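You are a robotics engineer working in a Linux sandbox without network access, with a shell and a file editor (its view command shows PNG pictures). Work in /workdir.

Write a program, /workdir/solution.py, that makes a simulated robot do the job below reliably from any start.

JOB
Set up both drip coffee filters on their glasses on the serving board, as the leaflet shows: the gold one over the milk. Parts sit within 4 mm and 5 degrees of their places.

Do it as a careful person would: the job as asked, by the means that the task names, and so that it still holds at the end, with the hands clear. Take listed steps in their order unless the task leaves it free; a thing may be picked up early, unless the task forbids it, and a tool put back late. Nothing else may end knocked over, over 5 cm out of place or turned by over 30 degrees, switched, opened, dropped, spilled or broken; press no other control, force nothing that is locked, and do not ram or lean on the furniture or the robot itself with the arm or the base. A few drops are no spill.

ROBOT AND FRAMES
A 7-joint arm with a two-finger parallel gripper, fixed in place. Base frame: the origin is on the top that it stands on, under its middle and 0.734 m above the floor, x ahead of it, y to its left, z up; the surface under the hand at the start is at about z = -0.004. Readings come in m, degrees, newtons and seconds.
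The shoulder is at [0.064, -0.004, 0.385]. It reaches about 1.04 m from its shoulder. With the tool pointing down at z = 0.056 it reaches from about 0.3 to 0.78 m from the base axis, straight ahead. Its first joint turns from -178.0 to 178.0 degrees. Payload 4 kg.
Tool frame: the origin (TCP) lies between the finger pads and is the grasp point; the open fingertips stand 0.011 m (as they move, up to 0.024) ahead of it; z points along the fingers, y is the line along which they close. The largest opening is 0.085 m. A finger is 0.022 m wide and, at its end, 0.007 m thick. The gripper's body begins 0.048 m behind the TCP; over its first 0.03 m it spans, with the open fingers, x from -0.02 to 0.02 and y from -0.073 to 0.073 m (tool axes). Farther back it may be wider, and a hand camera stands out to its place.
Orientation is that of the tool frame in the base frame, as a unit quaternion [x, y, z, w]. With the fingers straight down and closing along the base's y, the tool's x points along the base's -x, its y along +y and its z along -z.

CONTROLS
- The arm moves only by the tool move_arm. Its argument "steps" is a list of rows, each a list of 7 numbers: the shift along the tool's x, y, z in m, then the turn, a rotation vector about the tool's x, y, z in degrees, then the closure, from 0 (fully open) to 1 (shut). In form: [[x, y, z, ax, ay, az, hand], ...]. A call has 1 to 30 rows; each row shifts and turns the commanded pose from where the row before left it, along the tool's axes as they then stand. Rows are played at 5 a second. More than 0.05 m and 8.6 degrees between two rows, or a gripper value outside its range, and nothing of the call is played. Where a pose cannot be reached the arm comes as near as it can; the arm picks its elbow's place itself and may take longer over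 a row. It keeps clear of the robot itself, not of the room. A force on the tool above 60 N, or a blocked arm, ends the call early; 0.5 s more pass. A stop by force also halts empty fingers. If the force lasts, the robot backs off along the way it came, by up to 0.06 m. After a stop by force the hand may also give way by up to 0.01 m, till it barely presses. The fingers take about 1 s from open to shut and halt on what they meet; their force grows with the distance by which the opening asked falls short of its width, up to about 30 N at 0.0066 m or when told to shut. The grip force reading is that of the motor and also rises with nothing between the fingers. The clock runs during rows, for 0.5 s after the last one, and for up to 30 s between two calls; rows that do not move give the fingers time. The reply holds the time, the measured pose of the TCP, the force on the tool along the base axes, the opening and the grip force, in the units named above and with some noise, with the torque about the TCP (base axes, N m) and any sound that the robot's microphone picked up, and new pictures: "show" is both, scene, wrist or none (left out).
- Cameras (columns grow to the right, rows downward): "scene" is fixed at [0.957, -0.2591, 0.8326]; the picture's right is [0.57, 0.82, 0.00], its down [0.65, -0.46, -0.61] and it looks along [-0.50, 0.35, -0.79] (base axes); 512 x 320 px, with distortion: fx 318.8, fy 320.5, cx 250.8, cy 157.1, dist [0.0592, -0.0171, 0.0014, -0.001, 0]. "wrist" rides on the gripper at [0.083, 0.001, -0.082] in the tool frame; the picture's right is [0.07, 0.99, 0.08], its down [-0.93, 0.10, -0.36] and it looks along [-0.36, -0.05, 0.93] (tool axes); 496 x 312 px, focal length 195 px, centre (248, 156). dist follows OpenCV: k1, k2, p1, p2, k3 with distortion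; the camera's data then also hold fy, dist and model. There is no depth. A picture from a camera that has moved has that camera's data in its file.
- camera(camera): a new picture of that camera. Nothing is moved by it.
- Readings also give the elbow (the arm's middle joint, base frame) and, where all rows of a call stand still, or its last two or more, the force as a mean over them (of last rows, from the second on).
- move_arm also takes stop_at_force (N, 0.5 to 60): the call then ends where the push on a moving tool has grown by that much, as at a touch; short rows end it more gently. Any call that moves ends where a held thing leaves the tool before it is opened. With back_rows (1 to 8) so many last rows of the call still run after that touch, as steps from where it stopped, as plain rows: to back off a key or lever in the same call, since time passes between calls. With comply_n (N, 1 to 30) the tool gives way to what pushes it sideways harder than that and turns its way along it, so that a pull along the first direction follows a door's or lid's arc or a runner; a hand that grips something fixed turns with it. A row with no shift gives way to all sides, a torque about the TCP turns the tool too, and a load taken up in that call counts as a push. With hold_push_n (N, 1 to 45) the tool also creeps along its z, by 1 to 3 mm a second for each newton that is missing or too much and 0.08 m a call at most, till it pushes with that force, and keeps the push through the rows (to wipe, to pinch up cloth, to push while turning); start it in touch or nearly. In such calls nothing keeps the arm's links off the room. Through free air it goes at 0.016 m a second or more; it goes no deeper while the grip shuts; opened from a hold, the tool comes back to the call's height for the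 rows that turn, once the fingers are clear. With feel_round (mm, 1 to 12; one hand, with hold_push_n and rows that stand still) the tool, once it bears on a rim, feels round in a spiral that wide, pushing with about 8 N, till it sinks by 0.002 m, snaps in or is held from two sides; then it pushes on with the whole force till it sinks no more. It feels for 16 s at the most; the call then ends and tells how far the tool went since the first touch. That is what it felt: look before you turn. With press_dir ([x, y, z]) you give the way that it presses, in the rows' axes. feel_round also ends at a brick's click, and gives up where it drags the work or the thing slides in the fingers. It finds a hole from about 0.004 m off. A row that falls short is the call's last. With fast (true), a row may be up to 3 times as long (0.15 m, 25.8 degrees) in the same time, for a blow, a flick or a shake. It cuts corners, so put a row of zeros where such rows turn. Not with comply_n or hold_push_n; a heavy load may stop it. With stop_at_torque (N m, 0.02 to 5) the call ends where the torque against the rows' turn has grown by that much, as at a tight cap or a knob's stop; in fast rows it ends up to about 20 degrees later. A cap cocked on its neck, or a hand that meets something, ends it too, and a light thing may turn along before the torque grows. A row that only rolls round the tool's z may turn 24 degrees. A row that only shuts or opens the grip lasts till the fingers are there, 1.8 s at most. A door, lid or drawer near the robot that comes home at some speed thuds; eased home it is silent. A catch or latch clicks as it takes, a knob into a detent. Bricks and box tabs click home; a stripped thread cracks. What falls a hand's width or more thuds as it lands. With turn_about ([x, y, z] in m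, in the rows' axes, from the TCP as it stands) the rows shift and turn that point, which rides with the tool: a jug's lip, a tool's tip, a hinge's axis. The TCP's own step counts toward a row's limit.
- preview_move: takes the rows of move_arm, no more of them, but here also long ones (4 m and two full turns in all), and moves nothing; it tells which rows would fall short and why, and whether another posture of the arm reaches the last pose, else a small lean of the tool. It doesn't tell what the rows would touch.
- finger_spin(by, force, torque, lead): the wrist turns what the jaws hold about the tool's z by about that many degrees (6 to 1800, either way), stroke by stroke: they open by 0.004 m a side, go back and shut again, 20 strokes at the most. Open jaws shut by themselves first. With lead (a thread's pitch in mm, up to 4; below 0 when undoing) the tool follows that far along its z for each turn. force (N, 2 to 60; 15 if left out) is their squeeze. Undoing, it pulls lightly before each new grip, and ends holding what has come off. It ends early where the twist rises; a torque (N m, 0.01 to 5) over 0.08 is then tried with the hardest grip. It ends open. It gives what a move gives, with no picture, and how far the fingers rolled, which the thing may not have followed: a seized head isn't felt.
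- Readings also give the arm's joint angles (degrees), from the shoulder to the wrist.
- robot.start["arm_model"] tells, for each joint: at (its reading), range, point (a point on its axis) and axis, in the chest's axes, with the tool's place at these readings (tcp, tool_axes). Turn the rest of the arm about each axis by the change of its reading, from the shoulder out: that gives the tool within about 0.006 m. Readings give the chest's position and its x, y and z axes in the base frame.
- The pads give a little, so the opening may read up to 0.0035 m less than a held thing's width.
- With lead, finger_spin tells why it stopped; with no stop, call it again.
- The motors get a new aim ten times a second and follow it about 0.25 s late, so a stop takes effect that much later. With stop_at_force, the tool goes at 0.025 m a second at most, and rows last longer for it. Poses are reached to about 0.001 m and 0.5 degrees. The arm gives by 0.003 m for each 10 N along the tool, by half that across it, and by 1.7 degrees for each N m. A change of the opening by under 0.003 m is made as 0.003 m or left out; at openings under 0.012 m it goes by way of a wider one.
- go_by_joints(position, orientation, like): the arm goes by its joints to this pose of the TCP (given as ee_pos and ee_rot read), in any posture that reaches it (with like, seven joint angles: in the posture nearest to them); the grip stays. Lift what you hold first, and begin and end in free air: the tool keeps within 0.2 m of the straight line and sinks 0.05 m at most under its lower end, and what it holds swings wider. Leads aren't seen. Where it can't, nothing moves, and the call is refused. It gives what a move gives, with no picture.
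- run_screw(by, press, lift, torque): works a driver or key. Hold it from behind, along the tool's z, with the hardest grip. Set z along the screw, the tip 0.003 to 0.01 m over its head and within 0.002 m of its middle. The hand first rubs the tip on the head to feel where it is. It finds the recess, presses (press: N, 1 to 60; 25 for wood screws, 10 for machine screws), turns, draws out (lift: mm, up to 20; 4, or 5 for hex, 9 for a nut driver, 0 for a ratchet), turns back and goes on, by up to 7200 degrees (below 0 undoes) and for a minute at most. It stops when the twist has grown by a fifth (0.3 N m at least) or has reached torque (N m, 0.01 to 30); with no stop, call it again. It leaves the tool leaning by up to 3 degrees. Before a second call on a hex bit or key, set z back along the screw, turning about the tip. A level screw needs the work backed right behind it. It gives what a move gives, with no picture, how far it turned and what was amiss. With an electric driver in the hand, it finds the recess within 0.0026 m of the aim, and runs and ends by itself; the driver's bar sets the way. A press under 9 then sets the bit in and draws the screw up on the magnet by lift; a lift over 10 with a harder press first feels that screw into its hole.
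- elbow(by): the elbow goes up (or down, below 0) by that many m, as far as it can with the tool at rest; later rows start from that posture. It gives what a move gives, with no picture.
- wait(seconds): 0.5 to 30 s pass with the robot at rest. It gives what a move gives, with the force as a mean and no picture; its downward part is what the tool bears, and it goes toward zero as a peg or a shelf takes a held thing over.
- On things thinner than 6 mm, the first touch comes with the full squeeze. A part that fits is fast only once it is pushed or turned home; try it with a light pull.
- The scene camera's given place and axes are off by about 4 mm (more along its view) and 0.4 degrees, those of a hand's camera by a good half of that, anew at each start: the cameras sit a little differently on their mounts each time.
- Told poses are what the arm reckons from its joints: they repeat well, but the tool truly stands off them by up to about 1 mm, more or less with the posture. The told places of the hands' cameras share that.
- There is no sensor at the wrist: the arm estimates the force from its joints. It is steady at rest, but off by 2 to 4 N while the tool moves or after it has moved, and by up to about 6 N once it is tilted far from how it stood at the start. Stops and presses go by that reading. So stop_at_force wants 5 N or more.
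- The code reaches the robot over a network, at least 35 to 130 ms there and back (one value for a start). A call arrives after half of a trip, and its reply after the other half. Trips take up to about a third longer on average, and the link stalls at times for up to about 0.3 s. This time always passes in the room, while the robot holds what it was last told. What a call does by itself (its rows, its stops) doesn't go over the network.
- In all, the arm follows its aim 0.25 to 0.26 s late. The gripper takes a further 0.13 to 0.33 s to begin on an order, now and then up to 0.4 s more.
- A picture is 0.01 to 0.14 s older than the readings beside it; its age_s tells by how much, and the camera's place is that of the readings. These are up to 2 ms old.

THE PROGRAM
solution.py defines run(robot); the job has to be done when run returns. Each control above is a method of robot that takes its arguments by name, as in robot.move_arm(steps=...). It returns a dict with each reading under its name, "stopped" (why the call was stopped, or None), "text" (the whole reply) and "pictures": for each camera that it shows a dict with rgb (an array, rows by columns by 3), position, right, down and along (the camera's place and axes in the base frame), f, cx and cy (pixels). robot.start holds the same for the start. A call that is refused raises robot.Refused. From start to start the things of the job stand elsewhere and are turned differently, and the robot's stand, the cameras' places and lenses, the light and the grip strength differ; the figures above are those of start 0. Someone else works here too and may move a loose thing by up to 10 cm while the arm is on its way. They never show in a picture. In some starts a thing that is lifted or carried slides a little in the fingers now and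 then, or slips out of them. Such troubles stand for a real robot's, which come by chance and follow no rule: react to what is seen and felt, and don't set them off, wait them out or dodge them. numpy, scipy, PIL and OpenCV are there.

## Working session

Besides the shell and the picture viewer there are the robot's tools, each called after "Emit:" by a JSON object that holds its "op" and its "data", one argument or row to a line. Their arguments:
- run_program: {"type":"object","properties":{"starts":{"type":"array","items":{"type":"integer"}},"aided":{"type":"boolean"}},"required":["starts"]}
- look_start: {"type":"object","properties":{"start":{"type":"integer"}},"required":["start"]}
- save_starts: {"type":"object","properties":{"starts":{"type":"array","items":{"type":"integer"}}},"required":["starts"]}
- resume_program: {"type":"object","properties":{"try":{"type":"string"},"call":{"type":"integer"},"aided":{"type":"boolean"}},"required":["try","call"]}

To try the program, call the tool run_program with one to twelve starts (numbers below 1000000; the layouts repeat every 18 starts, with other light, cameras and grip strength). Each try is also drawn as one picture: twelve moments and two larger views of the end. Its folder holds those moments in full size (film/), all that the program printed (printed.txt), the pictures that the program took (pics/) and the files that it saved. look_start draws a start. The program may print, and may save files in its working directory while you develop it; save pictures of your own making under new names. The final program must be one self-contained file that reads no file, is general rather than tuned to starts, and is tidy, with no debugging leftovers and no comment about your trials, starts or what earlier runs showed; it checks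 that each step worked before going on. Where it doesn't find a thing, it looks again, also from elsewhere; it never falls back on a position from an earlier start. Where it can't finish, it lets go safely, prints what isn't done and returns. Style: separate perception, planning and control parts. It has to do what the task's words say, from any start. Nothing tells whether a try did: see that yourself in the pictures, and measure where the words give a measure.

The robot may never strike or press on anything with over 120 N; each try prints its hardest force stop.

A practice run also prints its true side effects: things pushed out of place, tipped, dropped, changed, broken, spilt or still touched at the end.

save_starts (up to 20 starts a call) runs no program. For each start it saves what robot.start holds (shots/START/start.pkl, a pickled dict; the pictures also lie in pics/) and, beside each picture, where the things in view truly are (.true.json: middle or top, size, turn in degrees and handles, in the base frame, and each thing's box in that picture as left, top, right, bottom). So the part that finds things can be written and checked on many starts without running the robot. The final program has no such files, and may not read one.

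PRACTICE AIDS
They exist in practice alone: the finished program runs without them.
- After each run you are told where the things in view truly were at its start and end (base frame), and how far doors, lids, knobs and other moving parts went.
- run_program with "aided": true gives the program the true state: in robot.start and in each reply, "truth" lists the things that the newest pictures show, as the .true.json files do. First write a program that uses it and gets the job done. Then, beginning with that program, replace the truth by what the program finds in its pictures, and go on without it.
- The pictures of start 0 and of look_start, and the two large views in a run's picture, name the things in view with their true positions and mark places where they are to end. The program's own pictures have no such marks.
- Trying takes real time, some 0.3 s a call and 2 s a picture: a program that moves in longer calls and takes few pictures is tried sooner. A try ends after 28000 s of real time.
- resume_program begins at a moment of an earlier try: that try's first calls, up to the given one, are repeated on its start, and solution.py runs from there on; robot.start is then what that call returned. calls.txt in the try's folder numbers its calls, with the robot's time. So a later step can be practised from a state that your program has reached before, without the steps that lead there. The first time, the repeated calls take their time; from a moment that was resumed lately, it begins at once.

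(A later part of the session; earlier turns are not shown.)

```bash
cd /workdir/dev; cat src/d_scene.py src/e_planning.py
```

```text
STACK = {shape.name: shape for shape in (SEAT, GLASS, DISH, CHAMBER, PRESS, LID)}
KEYS = [(metal, name) for name in STACK for metal in (GOLD, SILVER)]
SEATS, LOOSE_PARTS = KEYS[:2], KEYS[2:]
RESTS_ON = {"glass": ("seat", -0.2), "dish": ("glass", 75.8), "chamber": ("dish", 7.9),
            "press": ("chamber", 24), "lid": ("chamber", 49.9)}
SEAT_SPACING, SLAB_THICKNESS = 111, 9.2
CHAMBER_MOUTH = (22, 55.7)


def shape_of(key):
    return MILK_GLASS if key == (GOLD, "glass") else STACK[key[1]]


def base_of(key):
    return key[0], RESTS_ON[key[1]][0]


def height_in_stack(name):
    return RESTS_ON[name][1] + height_in_stack(RESTS_ON[name][0]) if name in RESTS_ON else 0


class Scene:
    """What is known of the work place. Parts go by keys such as ("gold", "dish"), in the leaflet's order."""

    def __init__(self, work_board, serving_board, leaflet, white):
        self.work_board, self.serving_board, self.leaflet, self.white = work_board, serving_board, leaflet, white
        self.scale = 2 * serving_board.half[0] / SERVING_BOARD_SIZE[0]
        self.parts, self.doubted, self.stale = {}, [], True

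    # ---------------------------------------------------------------- where things are

    @property
    def level(self):
        return self.work_board.frame.p[2]

    @property
    def floors(self):
        """The heights of the table, the work board and the serving board."""
        return self.level + np.array([-BOARD_THICKNESS, 0, SLAB_THICKNESS * MM * self.scale])

    def floors_at(self, points):
        """For each floor, whether something at the points could lie on it."""
        work, serving = self.work_board.outside(points), self.serving_board.outside(points)
        return np.array([work > -0.02, (work < 0.03) & (serving > -0.02), serving < 0.03])

    def spots(self, margin, step=0.004):
        """A 2-D array of points over the work board and a margin around it."""
        plane = grid(*(spread(half + margin, step) for half in self.work_board.half), 0)[:, :, 0]
        return self.work_board.frame(plane)

    def stances(self, margin):
        """Feet and axes for things that lie on a floor or lean over the work board's edge, and which are possible."""
        spots = self.spots(margin)
        feet = np.array([spots + (z - self.level) * UP for z in (*self.floors, self.floors[:2].mean())])
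        axes = np.array([UP + 0 * spots] * 3 + [unit(UP + 0.3 * self.work_board.outward(spots))])
        on = self.floors_at(spots)
        return feet, axes, np.array([*on, on[0] & on[1]]) & (self.room(spots) > 0.012)

    def room(self, points):
        """The level distance from the points to the nearest part."""
        return np.min([norm((points - part.middle)[..., :2], axis=-1) - part.radius
                       for part in self.parts.values() if part.shape is not SEAT], 0, initial=1.0)

    def missing(self):
        return [key for key in LOOSE_PARTS if key not in self.parts]

    def undone(self):
        return [key for key in LOOSE_PARTS if not self.in_place(key)]

    def place_of(self, key):
        """Where the part's foot belongs, or None while what it rests on isn't in place."""
        if not self.in_place(base_of(key)):
            return None
        return self.parts[base_of(key)].point(RESTS_ON[key[1]][1])

    def in_place(self, key):
        part = self.parts.get(key)
        if part is None or part.shape is SEAT:
            return part is not None
        place = self.place_of(key)
        return (place is not None and norm((part.pose.p - place)[:2]) < 3.5 * MM
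                and abs(part.pose.p[2] - place[2]) < 2.5 * MM and part.tilt < 4 * DEG)

    def stack_at(self, point, reach=0.02):
        """The parts whose middles lie over or under a point."""
        return [part for part in self.parts.values() if norm((part.middle - point)[:2]) < reach]

    def stacked_height(self, part):
        """The height that the part's foot should have, if it is on one of the stacks; else None."""
        height = self.floors[2] + part.size(height_in_stack(part.shape.name))
        over_seat = any(other.shape is SEAT for other in self.stack_at(part.middle))
        return height if over_seat and abs(part.pose.p[2] - height) < 0.02 else None

    def chamber_around(self, part):
        return next((other for other in self.parts.values() if part.shape is PRESS and other.shape is CHAMBER
                     and norm(other.middle - part.middle) < 0.025), None)

    def covers(self, part):
        """The keys of the parts that lie on or in this one, the topmost first."""
        above = [key for key, other in self.parts.items() if key not in SEATS and other.middle[2] > part.middle[2]
                 and norm((other.middle - part.middle)[:2]) < 0.7 * (part.radius + other.radius)]
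        return sorted(above, key=lambda key: -self.parts[key].middle[2])

    def first_to_take(self, key):
        """The part itself, unless a later one lies on it or in its place."""
        covers = self.covers(self.parts[key]) + self.covers(self.parts[base_of(key)])
        return next((other for other in covers if KEYS.index(other) > KEYS.index(key)), key)

    # ---------------------------------------------------------------- finding and checking

    def views_of(self, part, views):
        """The views that are near the part, with what stands in front of it blanked out."""
        views, chamber = [view for view in views if view.distance(part) < SIGHT], self.chamber_around(part)
        if chamber is not None:
            return [view.through(chamber.ring(*CHAMBER_MOUTH)) for view in views]
        others = [other for other in self.parts.values() if other is not part and other.shape.paint]
        return [view.without([other for other in others if view.distance(other) < view.distance(part)])
                for view in views]

    def set_level(self, level):
        self.work_board = Board(self.work_board.frame.shifted((level - self.level) * UP), self.work_board.half)

    def gauge(self, views):
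        """Takes the parts' size, the camera's mount and roughly the board's height from the plainest parts."""
        feet = np.array([self.spots(0) + rise * UP for rise in spread(0.018, 0.006)])
        upright = feet, UP + 0 * feet, np.ones(feet.shape[:3], bool)
        parts = [part for shape, count in ((CHAMBER, 2), (LID, 1))
                 for part in candidates(shape, self.scale, views, *upright, count)]
        parts = fit(parts, views, LEVEL, calibrate=True)
        self.scale = parts[0].scale
        self.set_level(np.median([part.pose.p[2] for part in parts]))
        self.update(views)

    def calibrate(self, views, serving_top):
        """Adjusts the camera's mount and the parts' size until all views agree with the height as felt."""
        standing = [part for part in self.parts.values() if part.tilt < DEG and abs(part.pose.p[2] - self.level) < MM]
        rise = serving_top - self.floors[2]
        self.set_level(self.level + rise)
        views[0].mount.error[:3] += rise * UP @ views[0].told.R
        if standing:
            standing = [part.moved(part.pose.shifted(rise * UP)) for part in standing]
            self.scale = fit(standing, views, RESTING, calibrate=True)[0].scale
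        self.parts.clear()
        self.update(views)

    def update(self, views, margin=0.12):
        """Checks the stacks from the top down, and looks afresh for all that isn't in place, the plainest first."""
        self.find_seats(views)
        guesses = [self.parts.pop(key) for key in reversed(LOOSE_PARTS)
                   if key in self.parts and (not self.in_place(key) or self.contradicted(self.parts[key], views))]
        guesses += [Part(shape_of(key), Frame(self.place_of(key)), self.scale)
                    for key in self.missing() if self.place_of(key) is not None]
        for group in ([CHAMBER], [DISH, LID], [PRESS], [MILK_GLASS], [GLASS]):
            shapes, stances = [shape for shape in group if shape in map(shape_of, self.missing())], self.stances(margin)
            self.admit([guess for guess in guesses if guess.shape in shapes]
                       + [guess for shape in shapes for guess in candidates(shape, self.scale, views, *stances)], views)
        self.stale = False

    def find_seats(self, views):
        """Measures the serving board's rings; what stands in them goes along if they have moved.
        The leaflet puts the gold filter on the reader's left."""
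        board = find_serving_board(views, self.work_board)
        if board is None:
            return
        along, middle = board.frame.R[:, 0], at_height(board.frame.p, self.floors[2])
        step = along * np.sign(along @ self.leaflet.R[:, 0]) * SEAT_SPACING * MM * self.scale
        rings = [measure_ring(Part(SEAT, Frame(middle + side * step), self.scale), views) for side in (-0.5, 0.5)]
        spacing = norm(rings[1].middle - rings[0].middle)
        if abs(spacing - norm(step)) < 3 * MM and all(evidence(ring, views) > 1 for ring in rings):
            self.serving_board = board
            shifts = {key[0]: ring.pose.p - self.parts.setdefault(key, ring).pose.p for key, ring in zip(SEATS, rings)}
            if max(map(norm, shifts.values())) > 3 * MM:
                self.parts.update({key: part.moved(part.pose.shifted(shifts[key[0]]))
                                   for key, part in self.parts.items() if self.in_place(key)})

    def measured(self, guess, views):
        """The part as measured near a guess, how surely it was seen, and the set that it seems to belong to."""
        seen, height = self.views_of(guess, views), self.stacked_height(guess)
        if not seen:
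            return guess, 0, SILVER
        part = measure(guess, seen, self.floors[self.floors_at(guess.middle)] if height is None else [height])
        return part, evidence(part, seen), set_of(part, seen, self.white)

    def admit(self, guesses, views):
        """Takes the best of some guesses for the missing parts that they match. Glasses seldom lean."""
        found = [self.measured(guess, views) for guess in guesses]
        found.sort(key=lambda entry: entry[0].tilt * (0.3 if entry[0].shape.paint else 1.5) - entry[1])
        for part, sureness, metal in found:
            key = metal, part.shape.name
            has_room = self.room(part.middle) > 0.012 or self.stacked_height(part) is not None
            if key not in self.parts and shape_of(key) is part.shape and has_room and sureness > 1.2:
                self.parts[key] = part

    def measure(self, key, views):
        """Measures a part anew, or forgets it if it isn't near where it was."""
        part, sureness, _ = self.measured(self.parts.pop(key), views)
        if sureness > 1:
            self.parts[key] = part
        else:
            self.stale = True

    def contradicted(self, part, views):
        """Whether the views should show the part, but don't."""
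        if self.chamber_around(part) or any(name != "press" for _, name in self.covers(part)):
            return False
        near = [view for view in views if view.distance(part) < 0.8 * SIGHT]
        seen = [view for view in self.views_of(part, near) if share_in_view(part, view) > 0.6]
        return bool(seen) and agreement(part, seen) < part.shape.plainness

    def review(self, views):
        """The parts on which the views cast new doubt. Any doubt makes the scene stale."""
        doubted = [part for part in self.parts.values() if self.contradicted(part, views)
                   and all(norm(part.middle - earlier.middle) > 3 * MM for earlier in self.doubted)]
        self.doubted += doubted
        self.stale |= bool(doubted)
        return doubted


# ======================================================================================
# Planning
# ======================================================================================

def pointing(yaw, lean=0.0, toward=0.0):
    """Tool axes with the camera's side toward yaw and the fingers down, leaning toward a bearing."""
    return turn(lean * np.cross(heading(toward), UP)) @ turn(yaw * UP) @ np.diag([1.0, -1.0, -1.0])


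def yaw_of(pose):
    return bearing(swing(pose.axis, -UP) @ pose.R[:, 0])


class Kinematics:
    """What the arm can reach, and which way round the hand has to turn."""

    MAX_ROLL = 135 * DEG

    def __init__(self, start):
        model = start["arm_model"]
        joints = Frame(np.array(start["chest position"]), np.array(start["chest axes"]).T)(model["point"])
        upper, fore = norm(joints[3] - joints[1]), norm(joints[5] - joints[3])
        bends = np.radians(model["range"][3]) + [20 * DEG, -4 * DEG]
        self.shoulder, self.hand = at_height(joints[0], joints[1][2]), norm(tool_pose(start).p - joints[5])
        self.far, self.near = np.sqrt(upper ** 2 + fore ** 2 + 2 * upper * fore * np.cos(bends))

    def wrist(self, pose):
        return pose.p - self.hand * pose.axis - self.shoulder

    def roll(self, pose):
        """The hand's turn away from the middle of the last joint's range."""
        return wrap(yaw_of(pose) - bearing(self.wrist(pose)))

    def shortfall(self, pose):
        """The level shift that would bring the pose within reach."""
        wrist = self.wrist(pose)
        out = norm(wrist[:2])
        least, most = (np.sqrt(max(limit ** 2 - wrist[2] ** 2, 0.22 ** 2)) for limit in (self.near, self.far))
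        return heading(bearing(wrist)) * (np.clip(out, least, most) - out)

    def within_reach(self, pose):
        return pose.shifted(self.shortfall(pose))

    def reaches(self, *poses):
        return all(norm(self.shortfall(pose)) < 1e-6 and abs(self.roll(pose)) < self.MAX_ROLL for pose in poses)

    def line(self, start, goal):
        """Closely spaced poses on the straight way from start to goal."""
        spin = wrap(bearing(self.wrist(goal)) - bearing(self.wrist(start))) + self.roll(goal) - self.roll(start)
        lean = Rotation.from_matrix((turn(spin * UP) @ start.R).T @ goal.R).as_rotvec()
        count = int(max(norm(goal.p - start.p) / 0.012, (abs(spin) + norm(lean)) / (8 * DEG))) + 2
        shares, (first, last) = np.linspace(0, 1, count), map(self.shortfall, (start, goal))
        poses = [Frame(start.p + t * (goal.p - start.p), turn(t * spin * UP) @ start.R @ turn(t * lean)) for t in shares]
        return [self.within_reach(pose).shifted((t - 1) * first - t * last) for pose, t in zip(poses, shares)]


def prism(centre, top, half=(0, 0), radius=0.0, yaw=0.0, bottom=-1.0):
    """An upright solid whose section is a rectangle widened by a radius."""
    return centre[0], centre[1], yaw, *half, radius, bottom, top


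def part_prisms(part):
    return [prism(part.point(height), part.ring(radius, height)[:, 2].max(), radius=part.size(radius))
            for radius, height in part.shape.hull if height > 0]


def board_prism(board, top):
    return prism(board.frame.p, top, board.half, yaw=bearing(board.frame.R[:, 0]))


def leaflet_prisms(leaflet, count=12):
    """The leaning leaflet as a flight of steps."""
    back, rise = LEAFLET_LENGTH / count * np.sin(LEAFLET_LEAN), LEAFLET_LENGTH / count * np.cos(LEAFLET_LEAN)
    return [prism(leaflet([0, 0.1 + step * back, 0]), leaflet.p[2] + (step + 1) * rise,
                  (LEAFLET_WIDTH / 2 + 0.03, 0.1), yaw=bearing(leaflet.R[:, 0])) for step in range(count)]


class Obstacles:
    """Prisms to keep clear of."""

    def __init__(self, prisms):
        self.prisms = np.array(prisms, np.float32).T

    def _gaps(self, points):
        """How far each point lies beside, above and below each prism."""
        x, y, yaw, half_x, half_y, radius, bottom, top = self.prisms
        px, py, pz = np.asarray(points, np.float32).T[..., None]
        u = abs((px - x) * np.cos(yaw) + (py - y) * np.sin(yaw)) - half_x
        v = abs((py - y) * np.cos(yaw) - (px - x) * np.sin(yaw)) - half_y
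        return np.sqrt(u.clip(0) ** 2 + v.clip(0) ** 2) - radius, pz - top, bottom - pz

    def clearance(self, poses, body):
        """The body's least distance from them at these poses. Heights are surer, so they count more."""
        beside, above, below = self._gaps(np.vstack([pose(body) for pose in poses]))
        return np.maximum(beside, 2.5 * np.maximum(above, below)).min()

    def headroom(self, points, margin):
        """How far the points are above whatever lies under them or within a margin beside them."""
        beside, above, _ = self._gaps(points)
        return above[beside < margin].min()


ROBOT_STAND = Obstacles([prism((0.018, 0.04), 0.1, (0.11, 0.17), bottom=0.07), prism((0, 0), 0.07, radius=0.12),
                         prism((0.06, 0), 0.44, radius=0.06), prism((-0.02, 0.14), 1.1, radius=0.04)])


def hand_points(opening, lens):
    """Points on the hand's surface, camera and wrist included, in the tool frame."""
    boxes = [(lens - [0.04, 0.018, 0.035], lens + [0.023, 0.018, 0.008]),
             ([0.03, -0.048, -0.175], [0.085, 0.048, -0.135]), ([-0.068, -0.02, -0.135], [-0.04, 0.02, -0.08])]
    blocks = np.array([*hand_blocks(opening)] + [grid(*zip(*box)).reshape(8, 3) for box in boxes])
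    halfway = (blocks[:, :, None] + blocks[:, None]).reshape(-1, 3) / 2
    wrist = [0.047 * heading(angle) + z * UP for angle in np.arange(12) * 30 * DEG for z in (-0.1, -0.18, -0.27, -0.36)]
    return np.unique(np.vstack([halfway, wrist]).round(4), axis=0)


@dataclass(frozen=True)
class Grip:
    """How a shape is held. In mm: its width there, how far the fingers reach below its top, and how much
    wider the jaws stand to come and to go. In degrees: how far the hand may lean to take it and to fit it."""
    width: float
    depth: float
    coming: float
    going: float
    taking_lean: float
    fitting_lean: float


GRIPS = {"glass": Grip(59.5, 25, 18, 14, 35, 28), "dish": Grip(3.8, 7, 9, 4, 0, 18),
         "chamber": Grip(54.5, 25, 18, 14, 35, 28), "press": Grip(11.5, 12, 16, 4, 70, 13),
         "lid": Grip(14.5, 11, 16, 12, 60, 28)}
DISH_WALL_RADIUS, DISH_WALL_LEAN = 41, 22 * DEG
FIRST_LIFT, HEADROOM, TRAVEL_HEIGHT, TOUCH_OPENING = 0.025, 0.025, 0.15, 0.012


def opening_for(part):
    grip = GRIPS[part.shape.name]
    return min(FULL_OPENING, part.size(grip.width) + grip.coming * MM)


def backed_off(tool, part, direction):
    """The tool drawn back in a direction until the fingers are well clear of the part."""
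    return tool.shifted((part.size(GRIPS[part.shape.name].depth) + 0.022) / direction[2] ** 2 * direction)


def ways_to_hold(part):
    """All grasps of a part, each as (tool pose, how far the hand leans). A dish is pinched by its wall."""
    grip, axis = GRIPS[part.shape.name], part.pose.axis
    depth, tip = part.size(grip.depth), fingertip(part.size(grip.width))
    for angle in np.arange(0, 360, 10) * DEG:
        across = swing(UP, axis) @ heading(angle)
        if part.shape is DISH:
            fingers = -np.cos(DISH_WALL_LEAN) * axis - np.sin(DISH_WALL_LEAN) * across
            spot = part.top + part.size(DISH_WALL_RADIUS) * across + (depth - tip) * fingers
            for side in (np.cross(axis, across), np.cross(across, axis)):
                yield Frame(spot, np.column_stack([side, np.cross(fingers, side), fingers])), 0.0
        else:
            for lean in spread(grip.taking_lean, 5) * DEG:
                fingers = turn(across * lean) @ -axis
                spot = part.top + ((depth - FINGER_WIDTH / 2 * abs(np.sin(lean))) / np.cos(lean) - tip) * fingers
                yield Frame(spot, np.column_stack([np.cross(across, fingers), across, fingers])), abs(lean)


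def as_held(part, tool):
    """The part in the tool's frame, once the shutting jaws have centred it."""
    held = part.moved(tool.inverse() @ part.pose)
    if part.shape is DISH:
        return held.moved(held.pose.shifted(-held.pose.p * [1, 0, 0]))
    pose = held.pose.turned(swing(held.pose.axis, unit(held.pose.axis * [1, 0, 1])), held.top)
    return held.moved(pose.shifted(-pose.p * [0, 1, 0]))


def lean_in_hand(held):
    """How far a part, given in the tool's frame, is swung about the line along which the jaws close."""
    return abs(np.arctan2(held.pose.axis[0], -held.pose.axis[2]))


def carried_to(tool, part, place):
    """The tool pose, turned as little as possible, that gives the held part the foot and axis of a place."""
    return tool.turned(swing(part.pose.axis, place.axis), part.pose.p).shifted(place.p - part.pose.p)


def cheapest_first(options):
    return [option for cost, option in sorted(options, key=lambda entry: entry[0]) if np.isfinite(cost)]


class Planner:
    """Chooses poses and ways among the things of a scene. Each choice is a list of options, the best first;
    an option is the tool pose to travel to, followed by those that the hand has to reach from there."""

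    def __init__(self, scene, kinematics, lens):
        self.scene, self.kinematics, self.lens = scene, kinematics, lens

    def obstacles(self, apart_from=(), unsure=False):
        """All that is in the way. With unsure, something as tall as a glass could stand anywhere."""
        scene = self.scene
        table, work_top, serving_top = scene.floors
        ground = work_top + GLASS.hull[-1][1] * MM if unsure else table
        fixed = [prism((0, 0), ground, radius=3), board_prism(scene.work_board, work_top),
                 board_prism(scene.serving_board, serving_top), *leaflet_prisms(scene.leaflet)]
        return Obstacles(fixed + [solid for part in scene.parts.values() if part not in apart_from
                                  for solid in part_prisms(part)])

    def crowding(self, poses, hand, obstacles, wanted):
        """The cost of having less than the wanted room around the hand; infinite if it wouldn't fit."""
        gap = min(obstacles.clearance(poses, hand), ROBOT_STAND.clearance(poses, hand) - 0.006)
        return 150 * max(0, wanted - gap) if gap > 0.0015 else np.inf

    def vantages(self, target, distance, yaw):
        """Poses that point the open hand at a target from about that distance and yaw."""
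        hand, obstacles, options = hand_points(FULL_OPENING, self.lens), self.obstacles(unsure=self.scene.stale), []
        for spin, lean in grid(spread(90, 15), spread(40, 5)).reshape(-1, 2) * DEG:
            axes = pointing(yaw + spin, lean, bearing(target - self.kinematics.shoulder))
            pose = Frame(target - distance * axes[:, 2], axes)
            if self.kinematics.reaches(pose):
                rise = max(0, HEADROOM - obstacles.headroom(pose(hand), 0.02))
                pose = self.kinematics.within_reach(pose.shifted(rise * UP))
                if ROBOT_STAND.clearance([pose], hand) > 0.03:
                    options.append((3 * abs(lean) + abs(spin) + 10 * rise, [pose]))
        return cheapest_first(options)

    def grasps(self, part):
        """Ways to take a part: the tool over it, at it, and with it lifted."""
        hand, options = hand_points(opening_for(part), self.lens), []
        obstacles = self.obstacles(apart_from=[part, self.scene.chamber_around(part)])
        for grasp, lean in ways_to_hold(part):
            slant, over = angle_between(grasp.axis, -UP), backed_off(grasp, part, -grasp.axis)
            if slant < 48 * DEG and self.kinematics.reaches(over, grasp):
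                lifted = self.kinematics.within_reach(grasp.shifted(FIRST_LIFT * UP))
                poses = [over, grasp, lifted if ROBOT_STAND.clearance([lifted], hand) > 0.03 else over]
                cost = 4 * lean + slant + 0.3 * self.kinematics.roll(grasp) ** 2
                options.append((cost + self.crowding(poses, hand, obstacles, 0.015), poses))
        return cheapest_first(options)

    def placings(self, tool, part, place, entry):
        """Ways to bring a held part down into a place that is `entry` deep: the tool over it and at it."""
        hand, options = hand_points(opening_for(part), self.lens), []
        obstacles = self.obstacles(apart_from=self.scene.stack_at(place.p))
        for spin in np.arange(-180, 180, 10) * DEG:
            goal = carried_to(tool.turned(turn(spin * part.pose.axis), part.pose.p), part, place)
            poses = [goal.shifted((entry + HEADROOM) * UP), goal]
            if self.kinematics.reaches(*poses):
                cost = 0.3 * abs(spin) + 0.3 * self.kinematics.roll(goal) ** 2
                options.append((cost + self.crowding(poses, hand, obstacles, 0.025), poses))
        return cheapest_first(options)

    def free_spot(self, radius, near):
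        """A spot on the work board with room for something of that radius, and handy to reach."""
        scene = self.scene
        spots = scene.spots(0).reshape(-1, 3)
        room = np.min([scene.room(spots) - 0.015, scene.serving_board.outside(spots), -scene.work_board.outside(spots)], 0)
        stretch = abs(norm((spots - self.kinematics.shoulder)[:, :2], axis=1) - 0.48)
        return spots[np.argmin(30 * (radius + 0.012 - room).clip(0) + 5 * (stretch - 0.15).clip(0)
                               + norm(spots - near, axis=1))]

    def touches(self, spot):
        """Ways to touch a spot with the fingertips: the tool a little over it and a little past it."""
        hand, obstacles, options = hand_points(TOUCH_OPENING, self.lens), self.obstacles(), []
        for roll in spread(90, 15) * DEG:
            axes = pointing(bearing(spot - self.kinematics.shoulder) + roll)
            poses = [Frame(spot + (fingertip(TOUCH_OPENING) + height) * UP, axes) for height in (0.02, -0.005)]
            options.append((0.3 * abs(roll) + self.crowding(poses[:1], hand, obstacles, 0.035), poses))
        return cheapest_first(options)

    def resting_place(self, tool, part):
        """A free place for a held part, as near upright as the hand can bring it."""
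        spot = self.free_spot(part.radius + 0.02, part.pose.p)
        places = [Frame(spot + part.radius * np.sin(tilt) * UP, turn([tilt, 0, 0])) for tilt in np.radians([0, 12, 24])]
        return next((place for place in places if self.placings(tool, part, place, 0)), places[0])

    def routes(self, start, goal, opening, held=None):
        """Paths from start to goal. The empty hand goes high; a held part goes low over the board, and
        rather around things than over them, as long as all the others are accounted for."""
        obstacles = self.obstacles(unsure=self.scene.stale or len(self.scene.missing()) > 1)
        body, line = hand_points(opening, self.lens), self.kinematics.line(start, goal)
        lowest, foot = max(TRAVEL_HEIGHT, start.p[2], goal.p[2]), np.zeros(3)
        if held is not None:
            body, lowest, foot = np.vstack([body, held.hull]), 0, held.pose.p
        bow, options = np.sin(np.linspace(0, np.pi, len(line)))[:, None] * np.cross(UP, goal.p - start.p), []
        for bend in spread(0.45, 0.15) if held else [0]:
            path = self._over([pose.shifted(bend * aside) for pose, aside in zip(line, bow)], body, obstacles, lowest)
            feet = np.array([pose(foot) for pose in path])
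            risk = 0.02 + feet[:, 2] - self.scene.level + 2 * self.scene.work_board.outside(feet).clip(0)
            if ROBOT_STAND.clearance(path, body) > 0.002:
                options.append((norm(np.diff(feet, axis=0), axis=1) @ risk[1:], path))
        return cheapest_first(options)

    def _over(self, poses, body, obstacles, lowest):
        """The poses at heights that clear the obstacles, rising once and sinking once."""
        margins = 0.015 + 0.01 * np.sin(np.linspace(0, np.pi, len(poses)))
        inside = [self.kinematics.within_reach(pose) for pose in poses]
        heights = np.array([max(lowest, pose.p[2] + HEADROOM - obstacles.headroom(pose(body), margin))
                            for pose, margin in zip(inside, margins)])
        heights[[0, -1]] = np.maximum(heights[[0, -1]], [poses[0].p[2], poses[-1].p[2]])
        apart = abs(np.arange(len(poses))[:, None] - np.arange(len(poses)))
        heights = (heights - 0.03 * (apart - 1).clip(0)).max(1)
        heights = np.minimum(np.maximum.accumulate(heights), np.maximum.accumulate(heights[::-1])[::-1])
        raised = [self.kinematics.within_reach(Frame(at_height(pose.p, z), pose.R)) for pose, z in zip(inside, heights)]
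        return [poses[0], *raised, poses[-1]]
```

```bash
cd /workdir/dev; cat src/f_control.py src/g_job.py
```

```text
# ======================================================================================
# Control
# ======================================================================================

class Trouble(Exception):
    """A step didn't work."""


class Dropped(Trouble):
    """The held part left the fingers."""


class Blocked(Trouble):
    """The hand met something or couldn't get there."""


ROWS_A_SECOND, ROWS_A_CALL, TURN_A_ROW = 5, 30, 7 * DEG


def paced(path, speed):
    """Poses one row apart along a path, slower at its bends and ends."""
    points, turns = np.array([pose.p for pose in path]), Rotation.from_matrix([pose.R for pose in path])
    steps = np.c_[np.diff(points, axis=0) * ROWS_A_SECOND / speed, (turns[1:] * turns[:-1].inv()).as_rotvec() / TURN_A_ROW]
    lengths = norm(steps, axis=1) + 1e-6
    bends = norm(np.diff(steps / lengths[:, None], axis=0, prepend=0, append=0), axis=1)
    along = np.r_[0, lengths.cumsum()]
    clock = np.r_[0, np.c_[bends, np.r_[lengths, 0]].ravel()[:-1].cumsum()]
    rows = np.interp(np.arange(1, clock[-1] + 2), clock, along.repeat(2))
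    rows = ndimage.uniform_filter1d(rows, 3, mode="nearest").clip(0, along[-1])
    return [Frame(np.array([np.interp(row, along, values) for values in points.T]), axes)
            for row, axes in zip(rows, Slerp(along, turns)(rows).as_matrix())]


class Arm:
    """Moves the tool through poses in the base frame, works the jaws and takes pictures."""

    def __init__(self, robot):
        self.robot, self.reply, self.opening = robot, robot.start, FULL_OPENING
        self.kinematics, self.mount = Kinematics(robot.start), Mount()
        self.lens = self.pose.inverse()(robot.start["pictures"]["wrist"]["position"])

    @property
    def pose(self):
        return tool_pose(self.reply)

    @property
    def width(self):
        return self.reply["gripper_width"]

    def _call(self, control, **arguments):
        try:
            return getattr(self.robot, control)(**arguments)
        except self.robot.Refused as refusal:
            raise Blocked(f"{control} was refused: {refusal}") from refusal

    def _act(self, control, **arguments):
        self.reply = self._call(control, **arguments)
        stopped = self.reply["stopped"]
        if stopped and "left the tool" in stopped:
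            raise Dropped("it slipped out of the fingers")
        if stopped or "out of reach" in self.reply["text"]:
            raise Blocked(stopped or "out of reach")

    def _rows(self, poses):
        closure = np.clip(1 - self.opening / FULL_OPENING, 0, 1)
        steps = [start.inverse() @ goal for start, goal in zip([self.pose, *poses], poses)]
        return [np.r_[step.p, Rotation.from_matrix(step.R).as_rotvec(degrees=True), closure].tolist() for step in steps]

    def _play(self, poses, show="none", **options):
        for first in range(0, len(poses), ROWS_A_CALL):
            self._act("move_arm", steps=self._rows(poses[first:first + ROWS_A_CALL]), show=show, **options)

    def can_follow(self, path, then):
        """Whether the arm can go along a path and then through a few more poses."""
        thinned = path[::1 + len(path) // (ROWS_A_CALL - len(then))]
        return "would fall short" not in self._call("preview_move", steps=self._rows(thinned + then))

    def follow(self, path, speed, **options):
        self._play(paced(path, speed), **options)

    def move(self, goal, speed=0.1, **options):
        self.follow(self.kinematics.line(self.pose, goal), speed, **options)

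    def rise(self, height, speed=0.1):
        self.move(self.kinematics.within_reach(self.pose.shifted(height * UP)), speed)

    def feel(self, goal, speed, force):
        """Goes toward a pose until it touches something; tells whether it got there untouched."""
        try:
            self.move(goal, speed, stop_at_force=force)
        except Blocked:
            return False
        return True

    def jaws(self, opening):
        if opening != self.opening:
            self.opening = opening
            self._play([self.pose] * 2)

    def look(self):
        self._play([self.pose], show="wrist")
        return View(self.reply, self.mount)

    def raise_elbow(self, if_aside=0.0):
        """Brings the elbow back up if it has swung farther than that to one side."""
        side = np.cross(UP, heading(bearing(self.kinematics.wrist(self.pose))))
        if abs((self.reply["elbow"] - self.kinematics.shoulder) @ side) > if_aside:
            self.reply = self._call("elbow", by=0.4)


# ======================================================================================
# The job
# ======================================================================================

OVERVIEW_HEIGHT, SURVEY_DISTANCE = 0.38, 0.21
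TRAVEL_SPEED, CARRY_SPEED = 0.22, 0.14
TRIES = 6


class Job:
    """Finds the work place, then puts the parts in their places one by one and checks each."""

    def __init__(self, robot):
        self.arm, self.room_camera = Arm(robot), robot.start["pictures"]["scene"]
        self.scene = self.planner = None
        self.held_key = self.held = None
        self.surveys, self.subject = 0, "work place"

    # ---------------------------------------------------------------- moving and looking

    def travel(self, options, opening):
        """Goes to the first of the planner's options that the arm can follow through, and returns it.
        The hand feels its way where it comes down among the things."""
        arm = self.arm
        arm.jaws(min(opening, arm.opening))
        for goal, *then in options[:8] + options[8:100:4]:
            for *way, end in self.planner.routes(arm.pose, goal, arm.width, self.held)[:1]:
                if arm.can_follow([*way, end], [goal, *then]):
                    sinks = end.p[2] < min(TRAVEL_HEIGHT, way[-1].p[2]) - 0.01
                    arm.follow(way if sinks else [*way, end], CARRY_SPEED if self.held else TRAVEL_SPEED)
                    arm.jaws(opening)
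                    if sinks and not arm.feel(end, 0.025, 10):
                        raise Blocked("the hand met something as it came down")
                    return goal, *then
        raise Blocked("there is no way for the hand")

    def look_at(self, target, distance, yaw):
        self.travel(self.planner.vantages(target, distance, yaw), FULL_OPENING)
        self.arm.raise_elbow(if_aside=0.12)
        return self.arm.look()

    def look_around(self, target, distance, rolls):
        """Views of a target with the hand rolled by these angles (degrees), the nearest first."""
        kinematics = self.arm.kinematics
        outward, side = bearing(target - kinematics.shoulder), np.copysign(DEG, kinematics.roll(self.arm.pose))
        return [self.look_at(target, distance, outward + side * roll) for roll in rolls]

    def find_work_place(self):
        """Looks for the boards and the leaflet from high up, first where the room's camera points."""
        arm, shoulder, views = self.arm, self.arm.kinematics.shoulder, []
        eye, along = np.array(self.room_camera["position"]), np.array(self.room_camera["along"])
        ahead = bearing(eye - along * eye[2] / along[2] - shoulder)

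        def look_along(yaw):
            for reach, lean in ((0.36, 0), (0.66, 15 * DEG)):
                spot = at_height(shoulder + reach * heading(yaw), OVERVIEW_HEIGHT)
                arm.move(Frame(spot, pointing(yaw, lean, yaw)), TRAVEL_SPEED)
                views.append(arm.look())
            return find_work_board(views, shoulder + 0.45 * heading(yaw))

        arm.rise(OVERVIEW_HEIGHT - arm.pose.p[2], TRAVEL_SPEED)
        for yaw in ahead + np.radians([0, 35, -35, -70, 70]):
            board = look_along(yaw)
            if board is not None and abs(wrap(bearing(board.frame.p - shoulder) - yaw)) > 15 * DEG:
                board = look_along(bearing(board.frame.p - shoulder))
            if board is not None:
                serving_board, leaflet = find_serving_board(views, board), find_leaflet(views, board)
                if serving_board is not None and leaflet is not None:
                    self.scene = Scene(board, serving_board, leaflet, paper_warmth(leaflet, views))
                    self.planner = Planner(self.scene, arm.kinematics, arm.lens)
                    return
        raise Trouble("the boards and the leaflet were not found")

    def survey(self):
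        """Views of the whole work board from two sides; each survey takes them from other places."""
        board = self.scene.work_board.frame
        outward = board.R[:, 0] * np.sign(board.R[:, 0] @ (board.p - self.arm.kinematics.shoulder))
        front = -self.scene.leaflet.R[:, 1]
        shift, spin = ((0, 0), (0.02, 15 * DEG), (0.09, -20 * DEG))[self.surveys % 3]
        stops = [(x, outward) for x in np.linspace(0.28, -0.24, 5)] + [(x, front) for x in np.linspace(-0.27, 0.27, 4)]
        self.surveys += 1
        views = [self.look_at(board.p + x * outward + shift * front, SURVEY_DISTANCE, bearing(side) + spin)
                 for x, side in stops]
        return views + self.look_around(self.scene.serving_board.frame.p, 0.115, (110, 0, -110))

    def feel_serving_board(self):
        """The height of the serving board's top, from light touches between its rings until two agree."""
        arm, heights = self.arm, []
        spot = np.mean([self.scene.parts[key].pose.p for key in SEATS], 0)
        self.travel(self.planner.touches(spot), TOUCH_OPENING)
        for _ in range(5):
            if arm.feel(arm.pose.shifted(-0.04 * UP), 0.005, 6):
                break
            heights.append(arm.pose.p[2] - fingertip(TOUCH_OPENING))
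            arm.rise(0.005)
            if len(heights) > 1 and abs(heights[-1] - heights[-2]) < MM:
                return np.mean(heights[-2:])
        raise Trouble("the serving board could not be felt")

    def require_seats(self, views=()):
        scene = self.scene
        if any(key not in scene.parts or scene.contradicted(scene.parts[key], views) for key in SEATS):
            raise Trouble("the serving board's rings were not found")

    def take_stock(self):
        """Finds everything, and settles its height by touch."""
        self.find_work_place()
        scene, views = self.scene, self.survey()
        scene.gauge(views)
        self.require_seats()
        serving_top = self.feel_serving_board()
        afterwards = self.look_around(scene.serving_board.frame.p, 0.13, [90])
        scene.calibrate(views, serving_top)
        self.require_seats(afterwards)
        scene.review(afterwards)
        for _ in range(2):
            if scene.stale or scene.missing():
                self.look_again()

    def look_again(self):
        self.scene.update(self.survey())

    def inspect(self, key):
        """Measures a part closely from two sides."""
        views = self.look_around(self.scene.parts[key].top, 0.055, (50, -50))
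        self.scene.measure(key, views)
        self.scene.review(views)

    def require_sure(self):
        if self.scene.stale:
            raise Trouble("something is not where it should be")

    # ---------------------------------------------------------------- handling

    @property
    def carried(self):
        """The held part in the base frame."""
        return self.held.moved(self.arm.pose @ self.held.pose)

    def close_in(self, key):
        """Brings the open hand over a part, makes sure that it is still there, and returns the tool poses
        at it and with it lifted."""
        scene = self.scene
        if scene.parts[key].tilt > 2 * DEG:
            self.inspect(key)
        for tolerance in np.array([3, 4, 5, 6]):
            self.require_sure()
            part = scene.parts[key]
            _, grasp, lifted = self.travel(self.planner.grasps(part), opening_for(part))
            view = self.arm.look()
            scene.measure(key, [view])
            scene.review([view])
            self.require_sure()
            shift, swung = scene.parts[key].top - part.top, angle_between(scene.parts[key].pose.axis, part.pose.axis)
            if norm(shift) < tolerance * MM and swung < 1.3 * tolerance * DEG:
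                return grasp.shifted(shift), lifted.shifted(shift)
        raise Trouble("its pose is unclear")

    def take(self, key):
        arm, (grasp, lifted) = self.arm, self.close_in(key)
        part, over = self.scene.parts[key], arm.pose
        if not arm.feel(grasp, 0.025, 8) and norm(arm.pose.p - grasp.p) > 3 * MM:
            arm.move(over)
            raise Blocked("the fingers met something on the way down")
        arm.jaws(0)
        if abs(arm.width - part.size(GRIPS[key[1]].width)) > 3 * MM:
            arm.jaws(opening_for(part))
            arm.move(over)
            raise Trouble("the jaws didn't shut on it")
        self.held_key, self.held = key, as_held(self.scene.parts.pop(key), arm.pose)
        arm.move(lifted, 0.06)
        self.scene.review([self.check_hold()])

    def check_hold(self):
        """Measures how the held part sits in the fingers, and returns the view of what lies around it."""
        view = self.arm.look()
        part = measure_held(self.carried, view)
        if self.arm.width < 0.4 * part.size(GRIPS[part.shape.name].width):
            raise Dropped("it is no longer in the fingers")
        self.held = part.moved(view.tool.inverse() @ part.pose)
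        return view.without([part])

    def put(self, place, entry):
        """Sets the held part down by touch in a place that is `entry` deep, and lets go."""
        arm, scene = self.arm, self.scene

        def over_place(height):
            return carried_to(arm.pose, self.carried, place.shifted(height * UP))

        for slack in np.array([2.5, 3.5, 6]) * MM:
            self.travel(self.planner.placings(arm.pose, self.carried, place, entry), 0)
            if set(scene.review([self.check_hold()])) & set(scene.stack_at(place.p)):
                raise Trouble("what it goes on is no longer where it was")
            arm.feel(over_place(entry + 6 * MM), 0.025, 8)
            self.check_hold()
            arm.move(over_place(entry + 4 * MM), 0.05)
            if arm.feel(over_place(-0.5 * MM), 0.012, 6) or self.carried.pose.p[2] < place.p[2] + slack:
                return self.let_go()
        raise Trouble("it doesn't go down into its place")

    def let_go(self):
        arm, key, part = self.arm, self.held_key, self.carried
        self.scene.parts[key], self.held = part, None
        arm.jaws(arm.width + GRIPS[key[1]].going * MM)
        arm.move(backed_off(arm.pose, part, -arm.pose.axis if part.shape is DISH else UP), 0.05)
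        self.inspect(key)

    def put_in_place(self):
        """Aims between the middles of the part below and of the seat, so that small offsets don't add up."""
        scene, key = self.scene, self.held_key
        foot, seat = scene.place_of(key), scene.parts[key[0], "seat"].pose.p
        self.put(Frame(at_height((foot + seat) / 2, foot[2])), scene.parts[base_of(key)].top[2] - foot[2])

    def set_aside(self):
        self.put(self.planner.resting_place(self.arm.pose, self.carried), 0)

    # ---------------------------------------------------------------- the whole

    def advance(self, key):
        """Does the next thing that brings this part into its place."""
        scene = self.scene
        if key not in scene.parts:
            raise Trouble("it was not found")
        first = scene.first_to_take(key)
        self.take(first)
        if first == key and lean_in_hand(self.held) < GRIPS[key[1]].fitting_lean * DEG:
            self.put_in_place()
        else:
            self.set_aside()
        if not scene.undone():
            scene.review(self.look_around(scene.serving_board.frame.p, 0.3, [0]))
        self.require_sure()

    def free_hand(self):
        """Gets the hand empty and up out of the work."""
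        self.arm.rise(0.01 if self.held else 0.05, 0.05)
        self.arm.raise_elbow()
        if self.held:
            self.set_aside()

    def attempt(self, step, *arguments):
        """Runs a step and tells whether it went without trouble."""
        try:
            step(*arguments)
        except Trouble as trouble:
            print(f"{self.subject}: {trouble}")
            if isinstance(trouble, Dropped):
                self.held, self.scene.stale = None, True
            return False
        return True

    def run(self):
        """Does as much as it can, and returns the keys of the parts that aren't in place."""
        if not any(self.attempt(self.take_stock) for _ in range(3)):
            self.attempt(self.free_hand)
            return LOOSE_PARTS
        scene, tries = self.scene, Counter()
        while scene.undone() and tries[scene.undone()[0]] < TRIES:
            key = scene.undone()[0]
            self.subject = " ".join(key)
            tries[key] += 1
            if self.held or not self.attempt(self.advance, key):
                if self.attempt(self.free_hand) or not self.held:
                    self.attempt(self.look_again)
        if self.held:
            self.attempt(self.arm.feel, self.arm.pose.shifted(-0.3 * UP), 0.02, 6)
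        if self.held:
            self.attempt(self.let_go)
        self.attempt(self.arm.rise, max(0.01, 0.32 - self.arm.pose.p[2]))
        return scene.undone()


def run(robot):
    undone = Job(robot).run()
    if undone:
        print("Not done. Not in place:", ", ".join(" ".join(key) for key in undone))
    else:
        print("Both filters are set up on their glasses.")
```

```bash
cd /workdir/dev; cat common.py rec.py build.sh ed.py ev.py tgauge.py events.py; ls ../runs ../runs/015 ../runs/015/* | head -120
```

```text
import os
os.environ.setdefault('OMP_NUM_THREADS','1');os.environ.setdefault('OPENBLAS_NUM_THREADS','1')
import glob,time,pickle,sys
from viz import sheet
for _f in sorted(glob.glob('/workdir/dev/src/[a-y]_*.py')): exec(compile(open(_f).read(),_f,'exec'))
cv2.setNumThreads(1)
np.set_printoptions(suppress=True,linewidth=200,precision=3)
SH={'glass':GLASS,'dish':DISH,'chamber':CHAMBER,'press':PRESS,'lid':LID}
def draw(part,view,n=300,half=None,pts=True):
    half=half or max(part.radius*1.5,part.size(part.shape.hull[-1][1])*.8)
    u=np.array(view.project(part.middle)); r=half*view.f/max(view.camera.inverse()(part.middle)[2],.02); s=n/(2*r)
    M=np.array([[s,0,n/2-s*u[0]],[0,s,n/2-s*u[1]]])
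    im=cv2.warpAffine(view.rgb,M,(n,n),flags=cv2.INTER_CUBIC).clip(0,255).astype('u1')
    P,_,f=outline(part.shape,part.scale,part.pose.p[None],part.pose.axis,view,0.8)
    a,b=view.pixels(P); k=f&(sample(view.free,a,b)>.99)
    if pts:
      for x,y in zip(a[k],b[k]): cv2.circle(im,(int((x*s+M[0,2])*16),int((y*s+M[1,2])*16)),12,(255,0,0),-1,cv2.LINE_AA,4)
    return im
def true_part(t,s):
    sh=SH[t['name'].split()[-1]]
    return Part(sh,Frame(np.array(t['centre'])-UP*sh.hull[-1][1]*MM*s/2),s)
def runpath(s): return sorted(glob.glob(f'/workdir/runs/00[678]_start{s}'))[-1]
def load(s): return pickle.load(open((runpath(s) if isinstance(s,int) else '/workdir/runs/'+s)+'/log.pkl','rb'))
def true_scale(L):
    return np.mean([t['size'][0] for _,_,r in L for t in r.get('truth',[]) if t['name']=='serving board'][:1])/0.2288
def first_truth(L,upto=14):
    T={}
    for _,_,r in L[:upto]:
        for t in r.get('truth',[]): T.setdefault(t['name'],t)
    for _,_,r in L:
        for t in r.get('truth',[]): T.setdefault(t['name'],t)
    return T
def mount_of(s):
    m=Mount(); m.error=pickle.load(open('/workdir/dev/mounts.pkl','rb'))[s].copy(); return m
def nameof(key): return (('milk' if key[0]==GOLD else 'plain')+' glass') if key[1]=='glass' else key[0]+' filter '+key[1]
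def keyof(n): return (GOLD if n[:4] in('gold','milk') else SILVER,n.split()[-1])
def scene_of(d):
    S=Scene(*[Board(Frame(p,R),h) for p,R,h in d['boards']],Frame(*d['leaflet']),d.get('white',.2)); S.scale=d['scale']; S.set_level(d['level']); S.stale=False
    S.parts={k:Part(shape_of(k),Frame(p,R),s) for k,(p,R,s) in d['parts'].items()}; m=Mount(); m.error=d['mount'].copy(); return S,m
def runs(*pats): return sorted(d.split('/')[-1] for a in pats for d in glob.glob('/workdir/runs/'+a+'*') if os.path.exists(d+'/log.pkl'))
def pics(L,f): return [(i,r) for i,(n,k,r) in enumerate(L) if i and 'wrist' in r.get('pictures',{}) and f(r.get('tag') or '')]
OLD=[runpath(s).split('/')[-1] for s in range(18)]
def calibrated(d,L):
    "scene and mount of a run, with the height error taken out"
    if d in OLD: S,m=scene_of(pickle.load(open(f"/tmp/snap{d.split('start')[1]}.pkl",'rb')))
    else: S,m=scene_of(next(r['snap'] for _,_,r in L if (r.get('tag') or '').startswith('advance')))
    _B=pickle.load(open('/workdir/dev/old/boards.pkl','rb'))
    if d in _B: S.work_board=Board(Frame(at_height(_B[d][0],S.level),_B[d][1]),_B[d][2])
    T=first_truth(L,36); dz=np.median([T[nameof(k)]['centre'][2]-p.middle[2] for k,p in S.parts.items() if k[1]!='seat'])
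    if abs(dz)>.003:
        m.error[:3]+=dz*UP@View(L[0][2],m).told.R; S.set_level(S.level+dz); S.parts={k:p.moved(p.pose.shifted(dz*UP)) for k,p in S.parts.items()}
    return S,m,T
def survey_views(d,L,m): return [View(r,m) for i,r in pics(L,lambda t:t in(('survey','seats') if d in OLD else('take_stock/survey','take_stock')))[:12]]
def par(f,items):
    import multiprocessing as mp
    with mp.get_context('fork').Pool(2) as p: return p.map(f,items,1)


# ---- dev recorder ----
import pickle as _pickle, time as _time, traceback as _tb, sys as _sys, builtins as _b
def _tag():
    f=_sys._getframe(2); n=[]; key=None
    while f:
        if isinstance(f.f_locals.get('self'),Job) and f.f_code.co_name not in('run','attempt','<genexpr>','look_around','look_at'):
            n.append(f.f_code.co_name); key=key or f.f_locals.get('key')
        f=f.f_back
    return '/'.join(n[::-1])+(' '+' '.join(key) if key else '')
def _snap():
    j=_job[0]
    if j is None or j.scene is None: return None
    d=lambda p:(p.pose.p,p.pose.R,p.scale); S=j.scene
    return dict(parts={k:d(p) for k,p in S.parts.items()},held=j.held and (j.held_key,d(j.held)),mount=j.arm.mount.error.copy(),scale=S.scale,level=S.level,white=S.white,
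                boards=[(b.frame.p,b.frame.R,b.half) for b in(S.work_board,S.serving_board)],leaflet=(S.leaflet.p,S.leaflet.R))
class _Rec:
    def __init__(s,robot):
        s._r=robot; s.start=robot.start; s.Refused=robot.Refused; s.log=[('start',{},robot.start)]
    def __getattr__(s,name):
        def call(**kw):
            try: r=getattr(s._r,name)(**kw)
            except s.Refused as e:
                s.log.append((name,kw,{'refused':str(e),'tag':_tag()})); raise
            r['tag']=_tag(); r['snap']=_snap(); s.log.append((name,kw,r)); return r
        return call
_run=run; _out=[]; _job=[None]; _init=Job.__init__
def _init2(self,robot): _init(self,robot); _job[0]=self
Job.__init__=_init2
_measure=Scene.measure; _review=Scene.review; _update=Scene.update; _measured=Scene.measured; _last=[None]; _ev={}
def _measured2(self,g,v): _last[0]=r=_measured(self,g,v); _ev[r[0]]=r[1]; return r
Scene.measured=_measured2
def _measure2(self,key,views):
    old=self.parts[key]; _measure(self,key,views); new=self.parts.get(key); who=_sys._getframe(1).f_code.co_name; e=round(float(_last[0][1]),2)
    if new is None: print('  LOST',*key,who,e)
    elif e<1.3 or (who=='inspect' and not self.in_place(key) and _sys._getframe(2).f_code.co_name!='close_in') or norm(new.top-old.top)>.003: print('  meas',*key,who,(new.middle-old.middle)*1000,'tilt',round(old.tilt/DEG,1),round(new.tilt/DEG,1),e)
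Scene.measure=_measure2
def _review2(self,views):
    r=_review(self,views)
    for k,p in self.parts.items():
        if p in r: print('  doubt',*k,round(float(agreement(p,self.views_of(p,views))),2))
    return r
Scene.review=_review2
def _update2(self,views):
    old=dict(self.parts); _update(self,views)
    o=(self.missing(),[(' '.join(k),round(float(_ev[p]),2)) for k,p in self.parts.items() if _ev.get(p,9)<1.45],[(' '.join(k),round(norm(p.middle-old[k].middle)*1000)) for k,p in self.parts.items() if k in old and norm(p.middle-old[k].middle)>.003])
    if any(o): print('  update missing/weak/moved',*o)
Scene.update=_update2
def print(*a):
    _out.append(f'[{len(_rec.log)-1}] '+' '.join(str(x) for x in a))
def run(robot):
    global _rec
    _rec=_Rec(robot); np.set_printoptions(suppress=True,linewidth=200,precision=1); t=_time.process_time()
    try: _run(_rec)
    except Exception: print('CRASH',_tb.format_exc())
    finally:
        print('cpu',round(_time.process_time()-t))
        _pickle.dump(_rec.log,open('log.pkl','wb')); open('out.txt','w').write('\n'.join(_out)+'\n'); _b.print('\n'.join(_out)[-1500:])
cd /workdir/dev; if [ "$1" = final ]; then cat src/[a-y]_*.py > ../solution.py; else cat src/[a-y]_*.py rec.py $1 > ../solution.py; fi; python -c "import ast;ast.parse(open('../solution.py').read())"; wc -l ../solution.py
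def sub(name,old,new,count=1):
    import glob
    p,=glob.glob(f'/workdir/dev/src/{name}_*.py'); s=open(p).read()
    assert s.count(old)>=1 and (count==0 or s.count(old)==count),(name,s.count(old),old[:60])
    open(p,'w').write(s.replace(old,new))
def cut(name,a,b,new):
    "replace from the start of a up to the start of b (None: the end)"
    import glob
    p,=glob.glob(f'/workdir/dev/src/{name}_*.py'); s=open(p).read()
    i=s.index(a); j=s.index(b,i+1) if b else len(s)
    open(p,'w').write(s[:i]+new+s[j:])
# end state of aided runs against the truth
from common import *
np.set_printoptions(precision=1)
for d in sorted(sum((glob.glob('/workdir/runs/'+a+'*') for a in sys.argv[1:]),[])):
    L=load(d.split('/')[-1]); T={}; o=[]
    for _,_,r in L:
        for t in r.get('truth',[]): T[t['name']]=t
    sc=true_scale(L); B=T['serving board']; sn=L[-1][2]['snap']; worst=0
    for metal in(GOLD,SILVER):
        seat=min((np.array(B['centre'])+sg*.0555*sc*heading(B['yaw']*DEG) for sg in(-1,1)),key=lambda p:norm(p-sn['parts'][metal,'seat'][0]))
        c={n:np.array(T[nameof((metal,n))]['centre']) for n in SH}
        o.append(' '.join(f"{norm((c[n]-seat)[:2])*1000:.1f}"+(f"/{T[nameof((metal,n))]['tilt']}°" if T[nameof((metal,n))]['tilt'] else '') for n in SH)+f" dz{(c['press'][2]-c['chamber'][2])*1000/sc:.0f}")
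    stops=[f"{i}:{r['tag'].split('/')[-1]}" for i,(n,k,r) in enumerate(L) if r.get('stopped') and '/feel_' not in r['tag']]
    heard=[(i,r['heard']) for i,(n,k,r) in enumerate(L) if r.get('heard')]
    F=max((norm(r['ft_force']),i) for i,(n,k,r) in enumerate(L) if 'ft_force' in r)
    print(d.split('/')[-1],' | '.join(o),f"sc{100*(sn['scale']/sc-1):.1f} F{F[0]:.0f}@{F[1]} elb{sum(n=='elbow' for n,_,_ in L)} nopre{sum('would fall short' in r for _,_,r in L)}",*stops,*heard)
# the whole detection on the logged surveys
from common import *
import common
np.set_printoptions(precision=2)
def one(d):
    L=load(d); S0,_,T=calibrated(d,L); m=Mount(); V=survey_views(d,L,m); t=time.time()
    O=[View(r,m) for i,r in pics(L,lambda t:t=='over' or 'find_work_place' in t)]
    B=S0.work_board; B=replace(B,frame=Frame(at_height(B.frame.p,.007),B.frame.R)); lf=find_leaflet(O,B)
    S=Scene(B,find_serving_board(O,B),lf,paper_warmth(lf,O)); sc0=S.scale; sc=true_scale(L)
    rec=[]; om=Scene.measured
    def measured(self,g,v): r=om(self,g,v); rec.append(r); return r
    Scene.measured=measured; oc=Scene.calibrate; first=[]
    S.gauge(V); first=S.missing(); pre=(np.mean([S.parts[k].pose.p for k in SEATS if k in S.parts],0)-T['serving board']['centre'])*1000; rec.clear(); S.calibrate(V,S0.floors[2]); Scene.measured=om; Scene.calibrate=oc
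    err={k:norm(p.middle-T[nameof(k)]['centre'])*1000 for k,p in S.parts.items() if k[1]!='seat'}
    o=[]
    for sh in (CHAMBER,LID,DISH,PRESS,MILK_GLASS,GLASS):
        e=lambda p:min(norm(p.middle-T[nameof(k)]['centre']) for k in KEYS if shape_of(k) is sh)
        f=lambda r:r[1]-r[0].tilt*(.3 if sh.paint else 1.5)
        o.append(f"{min([f(r) for r in rec if r[0] in S.parts.values() and r[0].shape is sh],default=0):.2f}/{max([f(r) for r in rec if r[0].shape is sh and e(r[0])>.02],default=0):.2f}")
    w={g:[warmth(p.ring(*p.shape.paint)[None],S.views_of(p,V))-S.white for k,p in S.parts.items() if p.shape.paint and k[0]==g] for g in(GOLD,SILVER)}
    print(d,*o,'first',len(first),pre.round(1),'miss',S.missing(),len(S.parts),'err',round(max(err.values()),1),[k for k in err if err[k]>3],f"sc {100*(sc0/sc-1):.1f} {100*(S.scale/sc-1):.1f} warm {min(w[GOLD]):.2f} {max(w[SILVER]):.2f} t{time.time()-t:.0f}",flush=True)
par(one,runs(*sys.argv[1:]) or OLD+runs('012'))
# when did things move without being held?
from common import *
np.set_printoptions(precision=0)
for d in (runs(*sys.argv[1:]) if sys.argv[1:] else OLD+runs('011','012')):
    L=load(d); T={}; at={}; o=[]
    for i,(n,k,r) in enumerate(L):
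        for t in r.get('truth',[]):
            nm=t['name']
            if nm in T:
                dd=np.subtract(t['centre'],T[nm]['centre'])
                if norm(dd[:2])>.012 and abs(dd[2])<.004 and t['centre'][2]<.07 and norm(np.subtract(r['ee_pos'],t['centre']))>.035:
                    o.append(f"{nm} {at[nm]}->{i} {r.get('tag')} {dd*1000} hand{norm(np.subtract(r['ee_pos'],T[nm]['centre']))*1000:.0f}")
            T[nm]=t; at[nm]=i
    if o: print(d,o[:3])
../runs:
002_start6
003_start0
004_start0
005_start6
006_start14
006_start6
007_start1
007_start2
007_start3
007_start4
007_start5
007_start7
007_start8
007_start9
008_start0
008_start10
008_start11
008_start12
008_start13
008_start15
008_start16
008_start17
009_start0
010_start0
010_start8
011_start0
011_start8
012_start1
012_start2
012_start21
012_start22
012_start23
012_start24
012_start25
012_start27
012_start28
012_start29
012_start31
013_start1
013_start21
013_start22
013_start24
013_start25
013_start27
014_start32
014_start33
014_start34
014_start35
014_start36
014_start37
014_start38
014_start39
014_start40
014_start41
014_start42
014_start43
015_start33
015_start34
015_start44
015_start45
015_start46
015_start47
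015_start48
015_start49ls: cannot access '../runs/015': No such file or directory
ls: cannot access '../runs/015/*': No such file or directory
```

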